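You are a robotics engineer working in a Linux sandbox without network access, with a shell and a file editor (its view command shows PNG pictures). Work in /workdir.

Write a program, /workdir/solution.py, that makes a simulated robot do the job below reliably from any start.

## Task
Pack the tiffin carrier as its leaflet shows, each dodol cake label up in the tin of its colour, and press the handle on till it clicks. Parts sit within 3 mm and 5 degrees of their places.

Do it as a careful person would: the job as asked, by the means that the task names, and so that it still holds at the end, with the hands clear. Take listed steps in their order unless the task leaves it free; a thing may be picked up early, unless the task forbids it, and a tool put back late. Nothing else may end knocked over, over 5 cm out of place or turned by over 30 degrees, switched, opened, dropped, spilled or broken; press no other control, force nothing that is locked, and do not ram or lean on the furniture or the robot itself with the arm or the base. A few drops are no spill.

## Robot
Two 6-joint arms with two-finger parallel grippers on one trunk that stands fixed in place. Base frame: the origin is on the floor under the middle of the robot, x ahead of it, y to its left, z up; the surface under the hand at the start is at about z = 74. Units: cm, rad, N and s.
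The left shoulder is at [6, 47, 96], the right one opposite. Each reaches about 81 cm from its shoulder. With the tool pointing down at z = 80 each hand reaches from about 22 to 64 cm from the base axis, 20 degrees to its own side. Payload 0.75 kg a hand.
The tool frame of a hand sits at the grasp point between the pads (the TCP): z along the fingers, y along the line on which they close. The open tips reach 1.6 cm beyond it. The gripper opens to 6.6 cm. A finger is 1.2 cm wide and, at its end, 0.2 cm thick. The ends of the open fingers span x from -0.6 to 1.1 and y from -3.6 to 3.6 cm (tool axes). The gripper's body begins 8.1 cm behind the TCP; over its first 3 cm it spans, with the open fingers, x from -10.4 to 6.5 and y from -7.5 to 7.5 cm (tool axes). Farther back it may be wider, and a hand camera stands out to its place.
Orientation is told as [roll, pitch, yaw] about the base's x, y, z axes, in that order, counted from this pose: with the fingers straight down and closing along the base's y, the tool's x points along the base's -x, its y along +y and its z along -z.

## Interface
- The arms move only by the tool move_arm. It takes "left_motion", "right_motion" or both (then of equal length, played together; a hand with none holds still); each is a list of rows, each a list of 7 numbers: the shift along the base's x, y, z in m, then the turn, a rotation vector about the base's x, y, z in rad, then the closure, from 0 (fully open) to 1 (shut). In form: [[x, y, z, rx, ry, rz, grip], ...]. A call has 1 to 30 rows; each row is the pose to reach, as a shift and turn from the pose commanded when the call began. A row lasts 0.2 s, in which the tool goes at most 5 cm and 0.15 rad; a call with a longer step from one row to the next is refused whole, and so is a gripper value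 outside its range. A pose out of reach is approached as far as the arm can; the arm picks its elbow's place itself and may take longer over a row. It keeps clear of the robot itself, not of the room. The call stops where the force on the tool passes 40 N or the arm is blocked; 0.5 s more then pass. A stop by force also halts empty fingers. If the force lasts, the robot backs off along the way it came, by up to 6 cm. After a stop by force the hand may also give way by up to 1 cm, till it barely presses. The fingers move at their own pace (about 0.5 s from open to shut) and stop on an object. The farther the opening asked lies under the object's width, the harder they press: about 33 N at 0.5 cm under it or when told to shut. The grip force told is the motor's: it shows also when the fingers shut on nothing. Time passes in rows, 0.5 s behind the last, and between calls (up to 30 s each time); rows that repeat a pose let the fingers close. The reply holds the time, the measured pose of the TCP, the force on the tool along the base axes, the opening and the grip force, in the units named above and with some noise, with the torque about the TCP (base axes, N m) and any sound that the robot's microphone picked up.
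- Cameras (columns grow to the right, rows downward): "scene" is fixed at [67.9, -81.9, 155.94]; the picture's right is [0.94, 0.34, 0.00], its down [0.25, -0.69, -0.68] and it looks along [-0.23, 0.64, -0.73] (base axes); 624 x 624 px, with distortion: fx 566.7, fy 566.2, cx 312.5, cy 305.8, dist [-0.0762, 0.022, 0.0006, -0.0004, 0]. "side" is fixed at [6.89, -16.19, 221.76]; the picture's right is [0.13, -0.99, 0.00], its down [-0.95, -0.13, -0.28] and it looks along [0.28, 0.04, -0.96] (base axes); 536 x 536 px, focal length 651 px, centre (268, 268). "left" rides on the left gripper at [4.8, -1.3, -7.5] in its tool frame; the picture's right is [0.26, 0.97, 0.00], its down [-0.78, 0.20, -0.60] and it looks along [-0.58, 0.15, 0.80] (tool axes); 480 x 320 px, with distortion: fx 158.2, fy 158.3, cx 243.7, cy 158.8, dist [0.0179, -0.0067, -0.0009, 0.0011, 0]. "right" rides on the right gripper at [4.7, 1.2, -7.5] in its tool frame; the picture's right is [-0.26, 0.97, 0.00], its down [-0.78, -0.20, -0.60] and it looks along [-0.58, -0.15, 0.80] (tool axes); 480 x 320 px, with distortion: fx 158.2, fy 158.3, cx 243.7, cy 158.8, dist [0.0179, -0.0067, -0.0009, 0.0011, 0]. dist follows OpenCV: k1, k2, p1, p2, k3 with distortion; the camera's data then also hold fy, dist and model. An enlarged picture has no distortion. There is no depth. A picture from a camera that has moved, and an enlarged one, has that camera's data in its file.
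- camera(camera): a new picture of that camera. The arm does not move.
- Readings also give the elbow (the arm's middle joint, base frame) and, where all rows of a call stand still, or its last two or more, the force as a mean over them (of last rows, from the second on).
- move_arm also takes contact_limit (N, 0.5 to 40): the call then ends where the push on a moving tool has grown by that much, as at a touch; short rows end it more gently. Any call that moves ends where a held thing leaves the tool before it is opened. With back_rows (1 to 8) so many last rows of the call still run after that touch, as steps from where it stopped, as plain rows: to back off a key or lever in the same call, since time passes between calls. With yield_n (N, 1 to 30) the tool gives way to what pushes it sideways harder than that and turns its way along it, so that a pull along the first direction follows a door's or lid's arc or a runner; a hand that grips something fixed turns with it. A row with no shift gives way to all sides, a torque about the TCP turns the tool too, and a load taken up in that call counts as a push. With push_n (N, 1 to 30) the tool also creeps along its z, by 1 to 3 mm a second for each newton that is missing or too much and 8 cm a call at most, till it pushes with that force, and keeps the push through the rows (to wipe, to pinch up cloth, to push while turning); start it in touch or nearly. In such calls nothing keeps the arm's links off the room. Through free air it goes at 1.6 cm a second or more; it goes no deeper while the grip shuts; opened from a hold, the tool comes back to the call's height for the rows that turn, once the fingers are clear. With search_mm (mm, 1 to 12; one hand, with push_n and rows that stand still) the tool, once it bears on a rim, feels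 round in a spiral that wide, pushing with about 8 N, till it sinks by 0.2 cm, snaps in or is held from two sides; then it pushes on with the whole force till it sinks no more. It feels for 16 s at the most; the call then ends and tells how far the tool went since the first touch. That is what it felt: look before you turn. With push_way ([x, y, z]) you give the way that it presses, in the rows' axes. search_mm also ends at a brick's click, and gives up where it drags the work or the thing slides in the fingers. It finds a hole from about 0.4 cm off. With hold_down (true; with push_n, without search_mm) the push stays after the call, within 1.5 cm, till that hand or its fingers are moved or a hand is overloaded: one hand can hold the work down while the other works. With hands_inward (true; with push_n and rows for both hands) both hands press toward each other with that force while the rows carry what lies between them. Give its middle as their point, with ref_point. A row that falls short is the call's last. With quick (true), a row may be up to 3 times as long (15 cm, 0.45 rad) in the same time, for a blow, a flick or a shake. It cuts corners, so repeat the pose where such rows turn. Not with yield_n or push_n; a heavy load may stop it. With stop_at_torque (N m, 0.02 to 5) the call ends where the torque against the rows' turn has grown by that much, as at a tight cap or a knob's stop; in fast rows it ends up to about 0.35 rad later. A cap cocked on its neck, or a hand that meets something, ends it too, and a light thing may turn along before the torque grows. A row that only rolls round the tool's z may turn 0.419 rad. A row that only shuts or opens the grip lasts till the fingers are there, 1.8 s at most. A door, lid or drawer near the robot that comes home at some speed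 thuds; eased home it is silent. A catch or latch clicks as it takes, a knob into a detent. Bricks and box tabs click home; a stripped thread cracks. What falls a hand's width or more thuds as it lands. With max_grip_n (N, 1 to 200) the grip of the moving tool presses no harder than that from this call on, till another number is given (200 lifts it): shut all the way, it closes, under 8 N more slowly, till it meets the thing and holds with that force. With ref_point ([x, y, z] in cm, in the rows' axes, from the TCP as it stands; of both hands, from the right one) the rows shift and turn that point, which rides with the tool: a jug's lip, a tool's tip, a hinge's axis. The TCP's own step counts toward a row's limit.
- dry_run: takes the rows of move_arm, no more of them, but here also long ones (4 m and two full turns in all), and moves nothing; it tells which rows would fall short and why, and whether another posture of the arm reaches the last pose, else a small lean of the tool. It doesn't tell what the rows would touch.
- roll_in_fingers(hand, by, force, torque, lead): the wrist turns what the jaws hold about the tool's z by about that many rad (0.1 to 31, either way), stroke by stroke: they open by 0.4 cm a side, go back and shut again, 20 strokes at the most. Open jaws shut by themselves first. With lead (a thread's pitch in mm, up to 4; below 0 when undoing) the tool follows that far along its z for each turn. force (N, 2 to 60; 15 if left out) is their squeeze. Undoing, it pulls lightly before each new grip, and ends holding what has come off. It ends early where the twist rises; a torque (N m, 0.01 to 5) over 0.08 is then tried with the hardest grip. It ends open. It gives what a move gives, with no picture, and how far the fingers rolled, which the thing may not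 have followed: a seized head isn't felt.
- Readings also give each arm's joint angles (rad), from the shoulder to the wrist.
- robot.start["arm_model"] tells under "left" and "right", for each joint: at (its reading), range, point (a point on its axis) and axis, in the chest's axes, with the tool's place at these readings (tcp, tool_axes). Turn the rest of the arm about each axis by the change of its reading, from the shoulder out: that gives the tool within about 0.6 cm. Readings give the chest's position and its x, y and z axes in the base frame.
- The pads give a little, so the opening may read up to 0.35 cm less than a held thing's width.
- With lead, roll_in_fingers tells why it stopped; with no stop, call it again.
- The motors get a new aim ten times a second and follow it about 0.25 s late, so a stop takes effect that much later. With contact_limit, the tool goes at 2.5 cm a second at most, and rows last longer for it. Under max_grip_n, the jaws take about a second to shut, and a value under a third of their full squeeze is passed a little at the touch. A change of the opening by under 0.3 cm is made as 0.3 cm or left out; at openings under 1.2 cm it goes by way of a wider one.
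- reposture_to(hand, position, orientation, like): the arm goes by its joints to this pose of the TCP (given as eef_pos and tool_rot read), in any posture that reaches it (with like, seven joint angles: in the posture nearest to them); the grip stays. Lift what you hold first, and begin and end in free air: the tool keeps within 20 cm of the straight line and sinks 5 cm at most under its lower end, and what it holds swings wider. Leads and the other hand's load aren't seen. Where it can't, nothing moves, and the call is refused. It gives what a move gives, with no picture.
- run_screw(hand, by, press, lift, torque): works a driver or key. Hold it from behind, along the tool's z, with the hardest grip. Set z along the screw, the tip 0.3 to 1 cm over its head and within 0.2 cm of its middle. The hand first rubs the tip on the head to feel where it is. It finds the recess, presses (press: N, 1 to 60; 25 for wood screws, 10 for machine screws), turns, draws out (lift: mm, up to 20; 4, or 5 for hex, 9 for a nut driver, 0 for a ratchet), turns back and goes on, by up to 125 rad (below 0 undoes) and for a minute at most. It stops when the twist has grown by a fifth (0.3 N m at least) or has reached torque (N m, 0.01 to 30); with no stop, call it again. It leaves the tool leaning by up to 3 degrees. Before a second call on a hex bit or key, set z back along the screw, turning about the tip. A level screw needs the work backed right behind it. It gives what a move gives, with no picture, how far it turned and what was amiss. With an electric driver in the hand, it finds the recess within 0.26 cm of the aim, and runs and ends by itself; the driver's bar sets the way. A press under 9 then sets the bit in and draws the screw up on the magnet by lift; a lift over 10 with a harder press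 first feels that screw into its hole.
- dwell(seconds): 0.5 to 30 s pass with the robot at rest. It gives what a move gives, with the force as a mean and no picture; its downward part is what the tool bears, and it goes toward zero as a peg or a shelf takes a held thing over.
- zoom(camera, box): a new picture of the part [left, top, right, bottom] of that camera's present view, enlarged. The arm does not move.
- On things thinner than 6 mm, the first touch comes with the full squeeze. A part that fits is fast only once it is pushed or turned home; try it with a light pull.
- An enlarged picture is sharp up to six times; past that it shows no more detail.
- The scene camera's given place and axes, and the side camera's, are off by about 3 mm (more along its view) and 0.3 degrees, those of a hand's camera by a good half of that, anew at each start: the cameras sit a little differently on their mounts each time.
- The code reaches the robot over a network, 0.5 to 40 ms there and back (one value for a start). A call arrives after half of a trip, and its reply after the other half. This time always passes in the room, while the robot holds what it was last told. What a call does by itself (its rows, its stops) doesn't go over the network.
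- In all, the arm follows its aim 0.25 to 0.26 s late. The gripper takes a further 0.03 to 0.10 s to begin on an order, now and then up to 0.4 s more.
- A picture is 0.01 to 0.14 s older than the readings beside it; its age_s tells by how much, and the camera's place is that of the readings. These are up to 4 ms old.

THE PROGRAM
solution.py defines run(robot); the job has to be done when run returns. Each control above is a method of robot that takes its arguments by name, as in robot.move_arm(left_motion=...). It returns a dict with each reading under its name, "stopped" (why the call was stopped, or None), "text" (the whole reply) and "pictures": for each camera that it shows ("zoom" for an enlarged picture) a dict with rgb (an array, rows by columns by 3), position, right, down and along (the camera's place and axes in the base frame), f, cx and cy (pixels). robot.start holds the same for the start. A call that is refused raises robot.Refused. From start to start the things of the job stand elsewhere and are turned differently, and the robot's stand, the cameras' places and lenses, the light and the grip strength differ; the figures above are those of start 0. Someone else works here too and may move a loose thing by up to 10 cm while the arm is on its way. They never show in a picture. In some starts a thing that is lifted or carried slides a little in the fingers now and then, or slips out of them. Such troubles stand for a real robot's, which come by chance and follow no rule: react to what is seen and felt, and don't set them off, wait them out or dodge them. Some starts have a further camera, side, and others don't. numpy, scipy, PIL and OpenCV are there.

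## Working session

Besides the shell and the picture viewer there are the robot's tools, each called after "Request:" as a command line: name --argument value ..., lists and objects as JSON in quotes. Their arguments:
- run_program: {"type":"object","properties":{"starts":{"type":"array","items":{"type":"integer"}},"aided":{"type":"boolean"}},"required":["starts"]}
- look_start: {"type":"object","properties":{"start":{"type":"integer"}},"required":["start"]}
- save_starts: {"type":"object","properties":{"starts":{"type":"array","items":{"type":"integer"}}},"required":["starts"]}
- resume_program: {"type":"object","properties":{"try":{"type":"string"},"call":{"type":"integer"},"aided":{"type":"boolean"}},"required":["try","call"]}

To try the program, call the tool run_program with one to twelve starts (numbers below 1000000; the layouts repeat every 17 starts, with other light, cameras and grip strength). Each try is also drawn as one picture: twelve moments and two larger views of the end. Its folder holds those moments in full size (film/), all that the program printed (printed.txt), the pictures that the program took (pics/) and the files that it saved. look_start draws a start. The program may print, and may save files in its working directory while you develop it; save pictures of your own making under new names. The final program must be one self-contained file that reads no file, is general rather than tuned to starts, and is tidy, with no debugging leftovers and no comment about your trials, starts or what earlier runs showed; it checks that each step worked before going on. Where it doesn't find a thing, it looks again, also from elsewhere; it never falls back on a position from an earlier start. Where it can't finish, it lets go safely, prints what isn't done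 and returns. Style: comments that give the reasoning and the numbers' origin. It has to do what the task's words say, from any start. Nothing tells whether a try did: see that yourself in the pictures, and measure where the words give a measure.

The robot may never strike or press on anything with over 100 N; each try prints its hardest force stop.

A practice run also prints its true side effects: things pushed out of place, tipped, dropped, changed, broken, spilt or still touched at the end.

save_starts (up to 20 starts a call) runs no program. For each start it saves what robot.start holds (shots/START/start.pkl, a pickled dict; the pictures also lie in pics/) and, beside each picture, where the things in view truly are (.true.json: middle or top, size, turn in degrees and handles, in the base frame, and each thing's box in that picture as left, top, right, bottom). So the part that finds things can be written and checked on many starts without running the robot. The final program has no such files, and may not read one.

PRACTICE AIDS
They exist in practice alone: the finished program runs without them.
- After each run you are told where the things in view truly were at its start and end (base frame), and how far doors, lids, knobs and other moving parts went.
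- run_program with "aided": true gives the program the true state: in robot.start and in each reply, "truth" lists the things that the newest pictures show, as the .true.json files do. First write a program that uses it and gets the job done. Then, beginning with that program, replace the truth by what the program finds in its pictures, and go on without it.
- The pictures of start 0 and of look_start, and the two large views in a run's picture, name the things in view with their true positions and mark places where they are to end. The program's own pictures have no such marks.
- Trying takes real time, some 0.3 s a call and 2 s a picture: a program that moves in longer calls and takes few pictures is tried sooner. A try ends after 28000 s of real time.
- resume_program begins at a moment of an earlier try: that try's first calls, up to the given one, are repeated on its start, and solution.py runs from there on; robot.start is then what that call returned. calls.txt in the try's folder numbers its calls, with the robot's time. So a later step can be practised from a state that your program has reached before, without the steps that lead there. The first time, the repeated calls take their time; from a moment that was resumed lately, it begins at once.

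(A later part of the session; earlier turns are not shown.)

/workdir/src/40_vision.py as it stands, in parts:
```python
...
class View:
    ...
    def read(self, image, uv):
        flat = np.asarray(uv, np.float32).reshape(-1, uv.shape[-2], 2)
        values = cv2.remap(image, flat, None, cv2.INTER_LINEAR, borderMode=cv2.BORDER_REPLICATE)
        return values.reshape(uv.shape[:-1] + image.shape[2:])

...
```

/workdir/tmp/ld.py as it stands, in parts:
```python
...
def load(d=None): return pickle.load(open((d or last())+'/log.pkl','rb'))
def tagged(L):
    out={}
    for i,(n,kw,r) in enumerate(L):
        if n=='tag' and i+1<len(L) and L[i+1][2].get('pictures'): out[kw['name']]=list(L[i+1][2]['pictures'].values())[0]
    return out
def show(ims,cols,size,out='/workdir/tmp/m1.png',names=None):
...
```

```bash
cd /workdir; cat src/30_shapes.py src/40_vision.py; cat tmp/dev.py tmp/ld.py tmp/lib.py tmp/shapes_cal.py
```

```text
# ----------------------------------------------------------------------------
# Shapes of the parts and of the gripper (measured in enlarged pictures)
# ----------------------------------------------------------------------------

def corners(xs, ys, zs):
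    return np.array([[x, y, z] for x in xs for y in ys for z in zs], float)


def circle(radius, z, count=16):
    return radius * heading(np.arange(count) * 2 * math.pi / count) + Z * z


class Solid:
    """A convex body, kept as its face planes."""

    def __init__(self, vertices):
        self.vertices = np.asarray(vertices, float)
        planes = np.unique(ConvexHull(self.vertices).equations.round(5), axis=0)
        self.normals, self.offsets = planes[:, :3], planes[:, 3]

    def distance(self, points):
        """No more than the points' distance from the body; below zero inside it."""
        return (points @ self.normals.T + self.offsets).max(-1)

    def hides(self, points, eye, grow):
        outside = points @ self.normals.T + self.offsets - grow
        rate = (eye - points) @ self.normals.T
        t = -outside / np.where(np.abs(rate) < 1e-9, 1e-9, rate)
        return np.where(rate < 0, t, 0).max(1).clip(0) < np.where(rate >= 0, t, 1).min(1).clip(None, 1)


class Wall:
    """A thin upright tube, such as the wall of a tin."""

    def __init__(self, radius, low, high):
        self.radius, self.low, self.high = radius, low, high

    def hides(self, points, eye, grow):
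        d = eye - points
        a = (d[:, :2] ** 2).sum(1) + 1e-9
        b = (d[:, :2] * points[:, :2]).sum(1) / a
        hidden = np.zeros(len(points), bool)
        square = b * b - ((points[:, :2] ** 2).sum(1) - (self.radius + max(grow, 0)) ** 2) / a
        for sign in (-1, 1):
            t = -b + sign * np.sqrt(square.clip(0))
            z = points[:, 2] + t * d[:, 2]
            hidden |= (square > 0) & (t > 0) & (t < 1) & (z > self.low - grow) & (z < self.high + grow)
        return hidden


class Shape:
    """The edges by which a part is recognised, and the bodies that hide things.

    An edge sample is a point, its tangent, the way to its lighter side (zero
    if either may be lighter), a direction from which alone it shows (zero if
    from any), and whether it tells the part's turn about its own axis.
    """

    def __init__(self):
        self.samples, self.barrels, self.solids = np.zeros((0, 13)), [], []

    def add(self, points, tangents, lighter=0, facing=0, keyed=False):
        blank = np.zeros_like(points)
        self.samples = np.vstack([self.samples, np.c_[points, blank + tangents, blank + lighter,
                                                      blank + facing, blank[:, 0] + keyed]])

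    def line(self, a, b, gap=0.25, facing=0):
        a, b = np.array(a, float), np.array(b, float)
        count = max(1, round(norm(b - a) / gap))
        self.add(a + np.outer((np.arange(count) + 0.5) / count, b - a), unit(b - a), 0, facing, True)

    def loop(self, points, gap=0.25):
        for a, b in zip(points, np.roll(points, 1, 0)):
            self.line(a, b, gap)

    def ring(self, radius, z, count, lighter=0, facing=0):
        """lighter: +1 outside, -1 inside; facing: +1 its near half only, -1 its far half."""
        out = circle(1, 0, count)
        self.add(out * radius + Z * z, np.cross(Z, out), lighter * out, facing * out)

    def box(self, xs, ys, zs, gap=0.25):
        c = corners(xs, ys, zs)
        for i in range(8):
            for bit in (1, 2, 4):
                if not i & bit:
                    self.line(c[i], c[i | bit], gap)
        self.solids.append(Solid(c))

    def barrel(self, a, b, radius, gap=0.4):
        """A cylinder from a to b, known by its two outlines."""
        self.barrels.append((np.array(a, float), np.array(b, float), radius, gap))

    def edges(self, eye):
        """The samples that show from eye (in the part's axes)."""
        rows = [self.samples]
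        for a, b, radius, gap in self.barrels:
            axis = unit(b - a)
            sight = (eye - a) - axis * ((eye - a) @ axis)
            if norm(sight) > 1.2 * radius:
                count = max(1, round(norm(b - a) / gap))
                along = a + np.outer((np.arange(count) + 0.5) / count, b - a)
                lean = radius / norm(sight)
                for side in (-1, 1):
                    out = lean * unit(sight) + side * math.sqrt(1 - lean ** 2) * np.cross(axis, unit(sight))
                    rows.append(np.c_[along + radius * out, 0 * along + axis, np.zeros((count, 7))])
        s = np.vstack(rows)
        s = s[((eye - s[:, :3]) * s[:, 9:12]).sum(1) >= 0]
        return s[~self.hides(s[:, :3], eye, -0.02)]

    def hides(self, points, eye, grow):
        hidden = np.zeros(len(points), bool)
        for solid in self.solids:
            hidden |= solid.hides(points, eye, grow)
        return hidden


# ----------------------------------------------------------------------------
# Seeing: fitting a shape's edges to the edges in pictures
# ----------------------------------------------------------------------------

class View:
    """An undistorted picture, its camera's pose, and what stands in its way."""

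    def __init__(self, picture, screens=()):
        axes = np.c_[picture["right"], picture["down"], picture["along"]]
        self.T = pose(Rotation.from_matrix(axes).as_matrix(), picture["position"])
        self.f, self.centre = picture["f"], np.array([picture["cx"], picture["cy"]])
        self.rgb = np.asarray(picture["rgb"], np.float32)
        self.size = np.array(self.rgb.shape[1::-1])
        self.screens = list(screens)  # (shape, pose) pairs
        # The root evens out contrast between dark and light surroundings.
        self.image = cv2.GaussianBlur(np.sqrt(self.rgb / 255 + 0.01), (0, 0), 0.7)
        self.slopes = {}

    def project(self, points):
        c = (points - self.T[:3, 3]) @ self.T[:3, :3]
        return self.centre + self.f * c[..., :2] / np.maximum(c[..., 2:], 0.1)

    def on_plane(self, pixels, z):
        rays = np.c_[(np.reshape(pixels, (-1, 2)) - self.centre) / self.f, np.ones(np.size(pixels) // 2)]
        rays = rays @ self.T[:3, :3].T
        return self.T[:3, 3] + rays * ((z - self.T[2, 3]) / rays[:, 2:])

    def shows(self, points, border=2):
        uv = self.project(points)
        seen = np.all((uv > border) & (uv < self.size - 1 - border), -1)
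        for shape, T in self.screens:
            back = inverse(T)
            seen &= ~shape.hides(moved(back, points), moved(back, self.T[:3, 3]), 0.1)
        return seen

    def read(self, image, uv):
        flat = np.asarray(uv, np.float32).reshape(-1, uv.shape[-2], 2)
        values = cv2.remap(image, flat, None, cv2.INTER_LINEAR, borderMode=cv2.BORDER_REPLICATE)
        return values.reshape(uv.shape[:-1] + image.shape[2:])

    def slope(self, blur):
        """The colours' slopes along both picture axes at this blur, and a faint edge's slope."""
        blur = round(2 * max(blur, 0.8)) / 2
        if blur not in self.slopes:
            smooth = cv2.GaussianBlur(self.image, (0, 0), blur)
            dx, dy = (cv2.Sobel(smooth, cv2.CV_32F, *k, scale=1 / 8) for k in ((1, 0), (0, 1)))
            self.slopes[blur] = dx, dy, max(2.5 * np.median(np.hypot(dx, dy).sum(2)[::4, ::4]), 0.012 / blur)
        return self.slopes[blur]

    def strength(self, uv, normals, signs, blur):
        """0..1: how much of an edge lies at uv across the normals, lighter where signs say."""
        dx, dy, faint = self.slope(blur)
        gx, gy = self.read(dx, uv), self.read(dy, uv)
        across = gx * normals[..., :1] + gy * normals[..., 1:]
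        along = gy * normals[..., :1] - gx * normals[..., 1:]
        size = np.where(signs == 0, np.abs(across).sum(-1), signs * across.sum(-1))
        size = (size - np.abs(along).sum(-1)).clip(0)
        return size / (size + faint)

    def outline(self, shape, T, keyed=None):
        """The shape's visible edge samples at pose T: points, pixels, normals, signs, keys."""
        s = shape.edges(moved(inverse(T), self.T[:3, 3]))
        if keyed is not None:
            s = s[(s[:, 12] > 0) == keyed]
        s = s[self.shows(moved(T, s[:, :3]))]
        points = moved(T, s[:, :3])
        uv = self.project(points)
        tangents = unit(self.project(points + 0.01 * s[:, 3:6] @ T[:3, :3].T) - uv)
        normals = tangents[:, ::-1] * [1, -1]
        lighter = self.project(points + 0.01 * s[:, 6:9] @ T[:3, :3].T) - uv
        return points, uv, normals, np.sign((lighter * normals).sum(1).round(9)), s[:, 12] > 0

    def scale(self, point):
        """Pixels to a centimetre near point."""
        return self.f / max((point - self.T[:3, 3]) @ self.T[:3, 2], 1.0)


def match(views, shape, T, keyed=None, blur=1.0):
    """0..1: the mean edge strength under the shape's outline."""
    total, count = 0.0, 0
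    for view in views:
        _, uv, normals, signs, _ = view.outline(shape, T, keyed)
        if len(uv):
            total += view.strength(uv, normals, signs, blur).sum()
            count += len(uv)
    return total / (count + 10)


def slide(view, shape, T, reach, keyed=None, keep=1):
    """The best (score, pose) pairs with T shifted across the line of sight by up to reach cm."""
    _, uv, normals, signs, _ = view.outline(shape, T, keyed)
    if len(uv) < 12:
        return [(0.0, T)]
    pick = np.linspace(0, len(uv) - 1, min(len(uv), 160)).astype(int)
    scale = view.scale(T[:3, 3])
    step = max(1.5, reach * scale / 22)
    ticks = np.arange(-round(reach * scale / step), round(reach * scale / step) + 1) * step
    shifts = np.stack(np.meshgrid(ticks, ticks), -1).reshape(-1, 1, 2)
    score = view.strength(uv[pick] + shifts, normals[pick], signs[pick], 0.6 * step).mean(1)
    grid = score.reshape(len(ticks), -1)
    peaks = np.flatnonzero(grid == ndimage.maximum_filter(grid, 5))
    return [(score[k], shifted(T, view.T[:3, :2] @ shifts[k, 0] / scale))
            for k in peaks[np.argsort(-score[peaks])[:keep]]]


def spin(views, shape, T, span, keep=1):
    """The best poses with T turned about its own axis by up to span either way."""
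    angles = np.arange(-span, span + 1e-6, 1.5 * DEG)
    turns = [T @ pose(turn(Z * a)) for a in angles]
    blur = max(0.05 * view.scale(T[:3, 3]) for view in views)
    score = np.array([match(views, shape, k, True, blur) for k in turns])
    peaks = np.flatnonzero(score == ndimage.maximum_filter1d(score, 7, mode="nearest"))
    return [turns[k] for k in peaks[np.argsort(-score[peaks])[:keep]]]


def edge_offsets(view, shape, T, reach, keyed=None):
    """For each edge sample: its point, normal, the offset (px) to the picture's edge, a weight."""
    points, uv, normals, signs, _ = view.outline(shape, T, keyed)
    if len(uv) == 0:
        return points, normals, np.zeros(0), np.zeros(0)
    reach = max(reach * view.scale(T[:3, 3]), 2.0)
    ticks = np.linspace(-reach, reach, 25)
    profile = view.strength(uv[:, None] + ticks[:, None] * normals[:, None], normals[:, None],
                            signs[:, None], reach / 8)
    left, mid, right = profile[:, :-2], profile[:, 1:-1], profile[:, 2:]
    merit = mid * ((mid > left) & (mid >= right)) * np.exp(-1.5 * (ticks[1:-1] / reach) ** 2)
    best = (np.arange(len(uv)), merit.argmax(1))
    fine = 0.5 * (left[best] - right[best]) / np.minimum(left[best] - 2 * mid[best] + right[best], -1e-6)
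    return (points, normals, ticks[1:-1][best[1]] + fine.clip(-0.5, 0.5) * (ticks[1] - ticks[0]),
            mid[best] ** 2 * (merit[best] > 0))


def refine(views, shape, T, doubt, reach=0.4, keyed=None, prior=None):
    """Least squares on the edge offsets, searched ever nearer (reach: cm at first).

    doubt gives the six standard deviations (base axes) of the pose believed
    beforehand, which holds whatever the pictures leave open.
    """
    prior = T if prior is None else prior
    stiffness = np.diag(1 / np.asarray(doubt, float) ** 2)
    for span in np.r_[np.geomspace(reach, 0.08, 6), 0.08]:
        rows, offsets, weights, widths = [], [], [], []
        for view in views:
            points, normals, offset, weight = edge_offsets(view, shape, T, span, keyed)
            arm = points - T[:3, 3]
            moves = [np.broadcast_to(e, arm.shape) for e in (X, Y, Z)] + [np.cross(e, arm) for e in (X, Y, Z)]
            uv = view.project(points)
            rows.append(np.stack([((view.project(points + 1e-3 * m) - uv) * normals).sum(1) * 1e3
                                  for m in moves], 1))
            offsets.append(offset)
            weights.append(weight)
            widths.append(np.full(len(uv), max(0.35 * span * view.scale(T[:3, 3]), 0.7)))
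        J, offset, weight, width = (np.concatenate(k) for k in (rows, offsets, weights, widths))
        d, pull = np.zeros(6), difference(T, prior)
        for _ in range(4):
            # Edge errors are far from independent, hence twice the width as their deviation.
            w = weight / (1 + ((offset - J @ d) / width) ** 2) ** 2 / (2 * width) ** 2
            d = np.linalg.solve(J.T @ (w[:, None] * J) + stiffness, J.T @ (w * offset) + stiffness @ pull)
        T = nudged(T, d)
    return T


import pickle
class Rec:
    """records all calls"""
    def __init__(s,robot): s._r=robot; s.start=robot.start; s.Refused=robot.Refused; s.log=[('start',{},robot.start)]
    def __getattr__(s,n):
        def f(**kw):
            r=getattr(s._r,n)(**kw); s.log.append((n,kw,r)); return r
        return f
    def tag(s,name,**kw): s.log.append(('tag',dict(name=name,**kw),{}))
    def save(s): pickle.dump(s.log,open('log.pkl','wb'))
def dproj(c,p):
    d=np.asarray(p,float)-c['position']
    x=d@c['right']/(d@c['along']); y=d@c['down']/(d@c['along'])
    return c['f']*x+c['cx'], c['f']*y+c['cy']
def dzoom(robot,cam,p,w,arm=None):
    c=dict(robot.start['pictures'][cam])
    if arm is not None:
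        T0=pose(Rotation.from_euler('xyz',robot.start[cam+'_tool_rot']).as_matrix()@DOWN,robot.start[cam+'_eef_pos'])
        D=arm.tool@inverse(T0); c['position']=moved(D,c['position'])
        for k in ('right','down','along'): c[k]=D[:3,:3]@c[k]
    u,v=dproj(c,p); d=norm(np.array(p)-c['position']); h=w*c['f']/d
    H,W=c['rgb'].shape[:2]; h=min(h,H/2); u=np.clip(u,h,W-h); v=np.clip(v,h,H-h)
    return robot.zoom(camera=cam,box=[int(u-h),int(v-h),int(u+h),int(v+h)])
def dlook(arm,P,d,r):
    cam=np.array([4.75,-1.25*arm.side,-7.5]); sight=unit([-.33,.1*arm.side,.94]); best=None; d=unit(d)
    for roll in np.arange(0,6.28,.1):
        R=turn(d*roll)@swing(sight,d); T=pose(R,np.array(P)-r*d-R@cam)
        if arm.reaches(T):
            s=abs(arm.solve(T)[5])*.3+R[2,0]
            if best is None or s<best[0]: best=(s,T)
    return None if best is None else best[1]
import pickle,glob,sys,cv2,numpy as np
sys.path.insert(0,'/workdir/tmp')
from mont import mont
np.set_printoptions(suppress=True,linewidth=200,precision=2)
def last(): return sorted(glob.glob('/workdir/runs/*'))[-1]
def load(d=None): return pickle.load(open((d or last())+'/log.pkl','rb'))
def tagged(L):
    out={}
    for i,(n,kw,r) in enumerate(L):
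        if n=='tag' and i+1<len(L) and L[i+1][2].get('pictures'): out[kw['name']]=list(L[i+1][2]['pictures'].values())[0]
    return out
def show(ims,cols,size,out='/workdir/tmp/m1.png',names=None):
    res=[]
    for k,im in enumerate(ims):
        s=min(size[0]/im.shape[1],size[1]/im.shape[0]);a=cv2.resize(im[...,::-1],None,fx=s,fy=s,interpolation=cv2.INTER_CUBIC if s>1 else cv2.INTER_AREA)
        b=np.zeros((size[1],size[0],3),np.uint8);b[:a.shape[0],:a.shape[1]]=a[:size[1],:size[0]]
        if names: cv2.putText(b,str(names[k]),(4,14),0,.5,(0,0,0),3);cv2.putText(b,str(names[k]),(4,14),0,.5,(0,255,255),1)
        res.append(b)
    mont(res,cols,out)
import sys;sys.path.insert(0,'/workdir/tmp')
from ld import *
for f in sorted(glob.glob('/workdir/src/*.py')): exec(compile(open(f).read(),f,'exec'))
DIM=dict(rin=4.68,hin=.15,rout=4.95,hout=.2,rw=4.88,hw=4.1,lx1=6.25,lx0=5.15,ly=1.0,lz=.8,lh=1.2,sx0=5.45,sx1=5.95,sy=.7,
  tx=5.7,tt=.15,tw=.6,ttop=15.4,tsh=14.6,ttw=.25,tlow=3.8)
def rim(s,d):
    s.ring(d['rin'],0,90,-1,1);s.ring(d['rin'],-d['hin'],90,-1,-1);s.ring(d['rout'],0,48,1,-1);s.ring(d['rout'],-d['hout'],48,0,1)
    s.ring(d['rw'],-d['hw'],36,0,1);s.barrel([0,0,-d['hw']],[0,0,-.3],d['rw'])
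    s.solids.append(Wall(4.8,-4.3,-.03))
def tin_shape(d=DIM):
    s=Shape();rim(s,d)
    for k in (-1,1):
        s.box([k*d['lx0'],k*d['lx1']],[-d['ly'],d['ly']],[-d['lz']-d['lh'],-d['lz']],.2)
        s.loop(corners([k*d['sx0'],k*d['sx1']],[-d['sy'],d['sy']],[-d['lz']])[[0,1,3,2]],.2)
    return s
def base_shape(d=DIM):
    s=Shape();rim(s,d)
    for k in (-1,1):
        xs=[k*(d['tx']-d['tt']),k*(d['tx']+d['tt'])]
        s.box(xs,[-d['tw'],d['tw']],[-d['tlow'],d['tsh']],.6)
        for y in (-1,1): s.line([k*d['tx'],y*d['tw'],d['tsh']],[k*d['tx'],y*d['ttw'],d['ttop']],.2)
        s.line([k*d['tx'],-d['ttw'],d['ttop']],[k*d['tx'],d['ttw'],d['ttop']],.2)
    return s
def hand_shape(opening):
    s=Shape();g=opening/2
    for k in (-1,1):
        s.solids.append(Solid(np.vstack([corners([-.6,.8],[k*g,k*(g+.3)],[1.7]),corners([-2.05,2.05],[k*(g+.4),k*(g+2.2)],[-3.6]),corners([-2.65,2.65],[k*(g+.6),k*(g+2.7)],[-5.4,-6.2]),corners([-2.2,1.7],[k*(g+.7),k*(g+2.6)],[-8.1])])))
    return s
def draw(view,shape,T,im=None,s=2,col=(0,255,0)):
    if im is None: im=cv2.resize((255*(view.rgb/255)**.7).astype(np.uint8),None,fx=s,fy=s,interpolation=cv2.INTER_CUBIC)
    _,uv,n,_,_=view.outline(shape,T)
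    for p in uv: cv2.circle(im,tuple(np.round(((p+.5)*s-.5)*8).astype(int)),7,col,-1,cv2.LINE_AA,3)
    return im
```

View /workdir/start0/pics/000_scene.png

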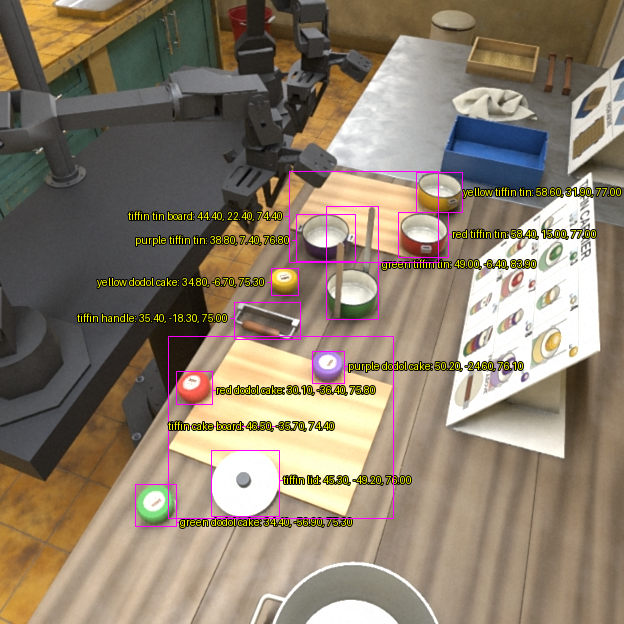

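```bash
cd /workdir; cat solution.py | tail -60; cat > tmp/b1.py <<'E'
exec(open('/workdir/tmp/lib.py').read())
L=load('/workdir/runs/008_start0'); t=tagged(L); print(list(t))
for n,kw,r in L:
    if n=='tag' and kw['name']=='truth': print(kw['T'])
names=[k for k in t if k.startswith('left') or k.startswith('right')]
show([t[k]['rgb'] for k in names],3,(480,320),names=names)
E
python3 tmp/b1.py
```

```text
import pickle
class Rec:
    """records all calls"""
    def __init__(s,robot): s._r=robot; s.start=robot.start; s.Refused=robot.Refused; s.log=[('start',{},robot.start)]
    def __getattr__(s,n):
        def f(**kw):
            r=getattr(s._r,n)(**kw); s.log.append((n,kw,r)); return r
        return f
    def tag(s,name,**kw): s.log.append(('tag',dict(name=name,**kw),{}))
    def save(s): pickle.dump(s.log,open('log.pkl','wb'))
def dproj(c,p):
    d=np.asarray(p,float)-c['position']
    x=d@c['right']/(d@c['along']); y=d@c['down']/(d@c['along'])
    return c['f']*x+c['cx'], c['f']*y+c['cy']
def dzoom(robot,cam,p,w,arm=None):
    c=dict(robot.start['pictures'][cam])
    if arm is not None:
        T0=pose(Rotation.from_euler('xyz',robot.start[cam+'_tool_rot']).as_matrix()@DOWN,robot.start[cam+'_eef_pos'])
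        D=arm.tool@inverse(T0); c['position']=moved(D,c['position'])
        for k in ('right','down','along'): c[k]=D[:3,:3]@c[k]
    u,v=dproj(c,p); d=norm(np.array(p)-c['position']); h=w*c['f']/d
    H,W=c['rgb'].shape[:2]; h=min(h,H/2); u=np.clip(u,h,W-h); v=np.clip(v,h,H-h)
    return robot.zoom(camera=cam,box=[int(u-h),int(v-h),int(u+h),int(v+h)])
def dlook(arm,P,d,r):
    cam=np.array([4.75,-1.25*arm.side,-7.5]); sight=unit([-.33,.1*arm.side,.94]); best=None; d=unit(d)
    for roll in np.arange(0,6.28,.1):
        R=turn(d*roll)@swing(sight,d); T=pose(R,np.array(P)-r*d-R@cam)
        if arm.reaches(T):
            s=abs(arm.solve(T)[5])*.3+R[2,0]
            if best is None or s<best[0]: best=(s,T)
    return None if best is None else best[1]
def run(robot):
    robot=Rec(robot)
    try: job(robot)
    finally: robot.save()
def job(robot):
    rd=dict(robot.start);L=Arm(robot,'left',rd);R=Arm(robot,'right',rd)
    def park(a): a.follow(a.sweep(pose(turn(Z*-a.side*.9)@DOWN,[11,20*a.side,104])))
    park(R);park(L)
    T={t['name']:t for t in robot.start['truth']}
    robot.tag('full');r=robot.zoom(camera='scene',box=[0,0,624,624]);T.update({t['name']:t for t in r.get('truth',[])})
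    for k,y in enumerate((-40,0,35)): robot.tag(f'tile{k}');dzoom(robot,'scene',[48,y,76],27)
    names=[n for n in T if n.split()[-1] in('tin','cake','lid','handle')]
    robot.tag('truth',T=T)
    for n in names:
        w=12.5 if n.startswith('green tiffin') else 8
        for c in ('scene','side') if ('handle' in n or 'lid' in n or 'green' in n or 'purple' in n) else ('scene',):
            robot.tag(c+':'+n);dzoom(robot,c,T[n]['centre'],w)
    for a,ns in ((L,['yellow tiffin tin','purple tiffin tin']),(R,['green dodol cake','yellow dodol cake','tiffin lid','tiffin handle'])):
        for n in ns:
            p=np.array(T[n]['centre']);out=unit((p-a.shoulder)*[1,1,0]);b=math.atan2(out[1],out[0])
            if norm((p-T['green tiffin tin']['centre'])[:2])<13: continue
            for lean in np.arange(0,1.2,.1):
                Rm=turn(np.cross(out,Z)*lean)@turn(Z*b)@DOWN;G=pose(Rm,p-8*Rm[:,2]);U=shifted(G,Z*(100-G[2,3]))
                if a.reaches(G) and a.reaches(U):break
            a.follow(a.sweep(U)+a.line(G,start=U));a.settle(G,.2,1);robot.tag(a.hand+':'+n,tool=a.tool,opening=a.opening);dzoom(robot,a.hand,p,5 if 'cake' in n else 8,a)
            a.go(U)
        park(a)
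['full', 'tile0', 'tile1', 'tile2', 'scene:green tiffin tin', 'side:green tiffin tin', 'scene:green dodol cake', 'side:green dodol cake', 'scene:yellow tiffin tin', 'scene:yellow dodol cake', 'scene:red tiffin tin', 'scene:red dodol cake', 'scene:purple tiffin tin', 'side:purple tiffin tin', 'scene:purple dodol cake', 'side:purple dodol cake', 'scene:tiffin lid', 'side:tiffin lid', 'scene:tiffin handle', 'side:tiffin handle', 'left:yellow tiffin tin', 'left:purple tiffin tin', 'right:green dodol cake', 'right:yellow dodol cake', 'right:tiffin lid', 'right:tiffin handle']
{'green tiffin tin': {'name': 'green tiffin tin', 'centre': [49.0, -6.4, 83.9], 'size': [11.7, 9.9, 19.9], 'yaw': -102.0, 'tilt': 0, 'foot_top_z': [74.0, 93.9]}, 'green dodol cake': {'name': 'green dodol cake', 'centre': [34.4, -56.9, 75.3], 'size': [5.6, 5.6, 2.6], 'yaw': -117.0, 'tilt': 0, 'foot_top_z': [74.0, 76.6]}, 'yellow tiffin tin': {'name': 'yellow tiffin tin', 'centre': [58.6, 31.9, 77.0], 'size': [12.5, 9.9, 4.5], 'yaw': 132.0, 'tilt': 0, 'foot_top_z': [74.8, 79.3]}, 'yellow dodol cake': {'name': 'yellow dodol cake', 'centre': [34.8, -6.7, 75.3], 'size': [5.6, 5.6, 2.6], 'yaw': -144.0, 'tilt': 0, 'foot_top_z': [74.0, 76.6]}, 'red tiffin tin': {'name': 'red tiffin tin', 'centre': [58.4, 15.0, 77.0], 'size': [12.5, 9.9, 4.5], 'yaw': 107.0, 'tilt': 0, 'foot_top_z': [74.8, 79.3]}, 'red dodol cake': {'name': 'red dodol cake', 'centre': [30.1, -36.4, 75.8], 'size': [5.6, 5.6, 2.6], 'yaw': -3.0, 'tilt': 13, 'foot_top_z': [74.0, 77.7]}, 'purple tiffin tin': {'name': 'purple tiffin tin', 'centre': [38.8, 7.4, 76.8], 'size': [12.5, 9.9, 4.5], 'yaw': 2.0, 'tilt': 7, 'foot_top_z': [73.9, 79.6]}, 'purple dodol cake': {'name': 'purple dodol cake', 'centre': [50.2, -24.6, 76.1], 'size': [5.6, 5.6, 2.6], 'yaw':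 -99.0, 'tilt': 0, 'foot_top_z': [74.8, 77.4]}, 'tiffin lid': {'name': 'tiffin lid', 'centre': [45.3, -49.2, 76.0], 'size': [10.1, 10.1, 2.8], 'yaw': -179.0, 'tilt': 9, 'foot_top_z': [73.9, 78.2]}, 'tiffin handle': {'name': 'tiffin handle', 'centre': [35.4, -18.3, 75.0], 'size': [12.5, 2.0, 4.9], 'yaw': -2.0, 'tilt': 92, 'foot_top_z': [73.8, 76.1]}, 'tiffin tin board': {'name': 'tiffin tin board', 'centre': [44.4, 22.4, 74.4], 'size': [25.0, 30.0, 0.8], 'yaw': -91.0, 'tilt': 0, 'foot_top_z': [74.0, 74.8]}, 'tiffin cake board': {'name': 'tiffin cake board', 'centre': [46.5, -35.7, 74.4], 'size': [25.0, 30.0, 0.8], 'yaw': -92.0, 'tilt': 0, 'foot_top_z': [74.0, 74.8]}}
```

View /workdir/tmp/m1.png

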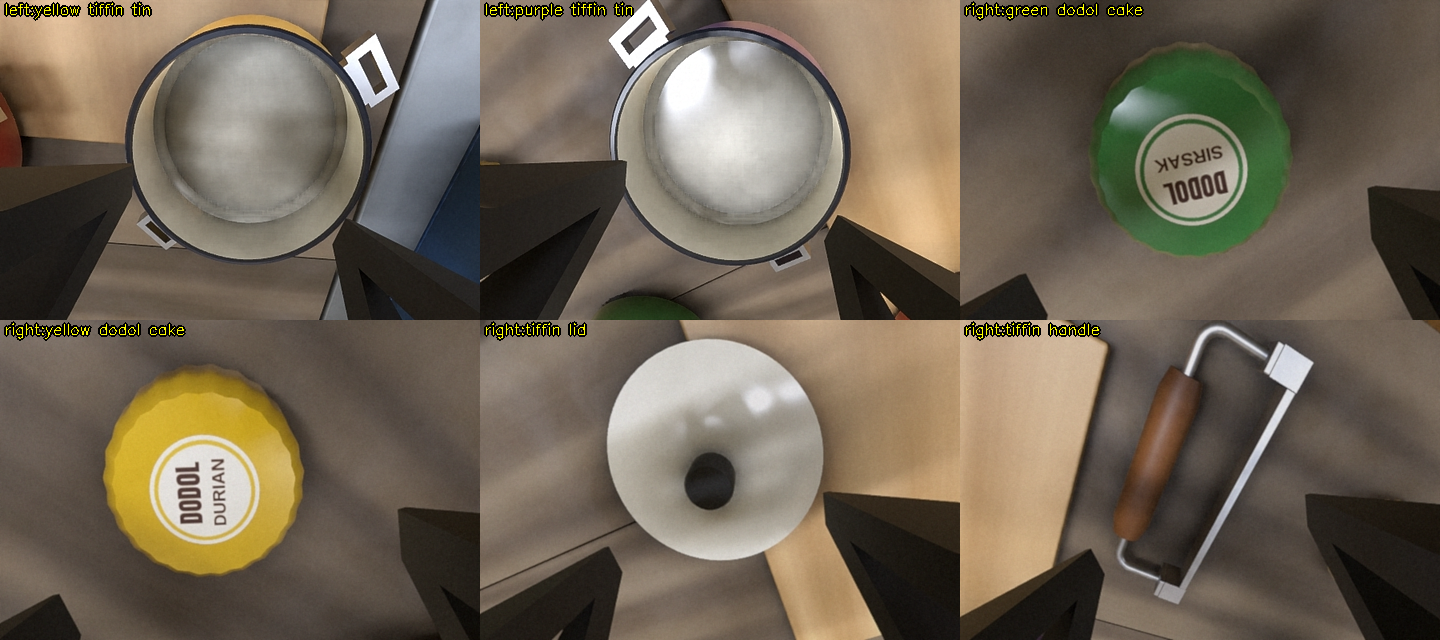

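```bash
cd /workdir; cat > tmp/b2.py <<'E'
exec(open('/workdir/tmp/lib.py').read())
ims=[];names=[]
for s in (0,6,9):
    t=tagged(load(f'/workdir/runs/008_start{s}'))
    for k in ('scene:yellow dodol cake','scene:red dodol cake','scene:tiffin lid','scene:tiffin handle'):
        im=t[k]['rgb']; 
        if 'cake' in k: im=im[150:474,150:474]
        ims.append(im);names.append(f'{s} {k}')
show(ims,4,(380,380),names=names)
E
python3 tmp/b2.py
```

```text
(no output)
```

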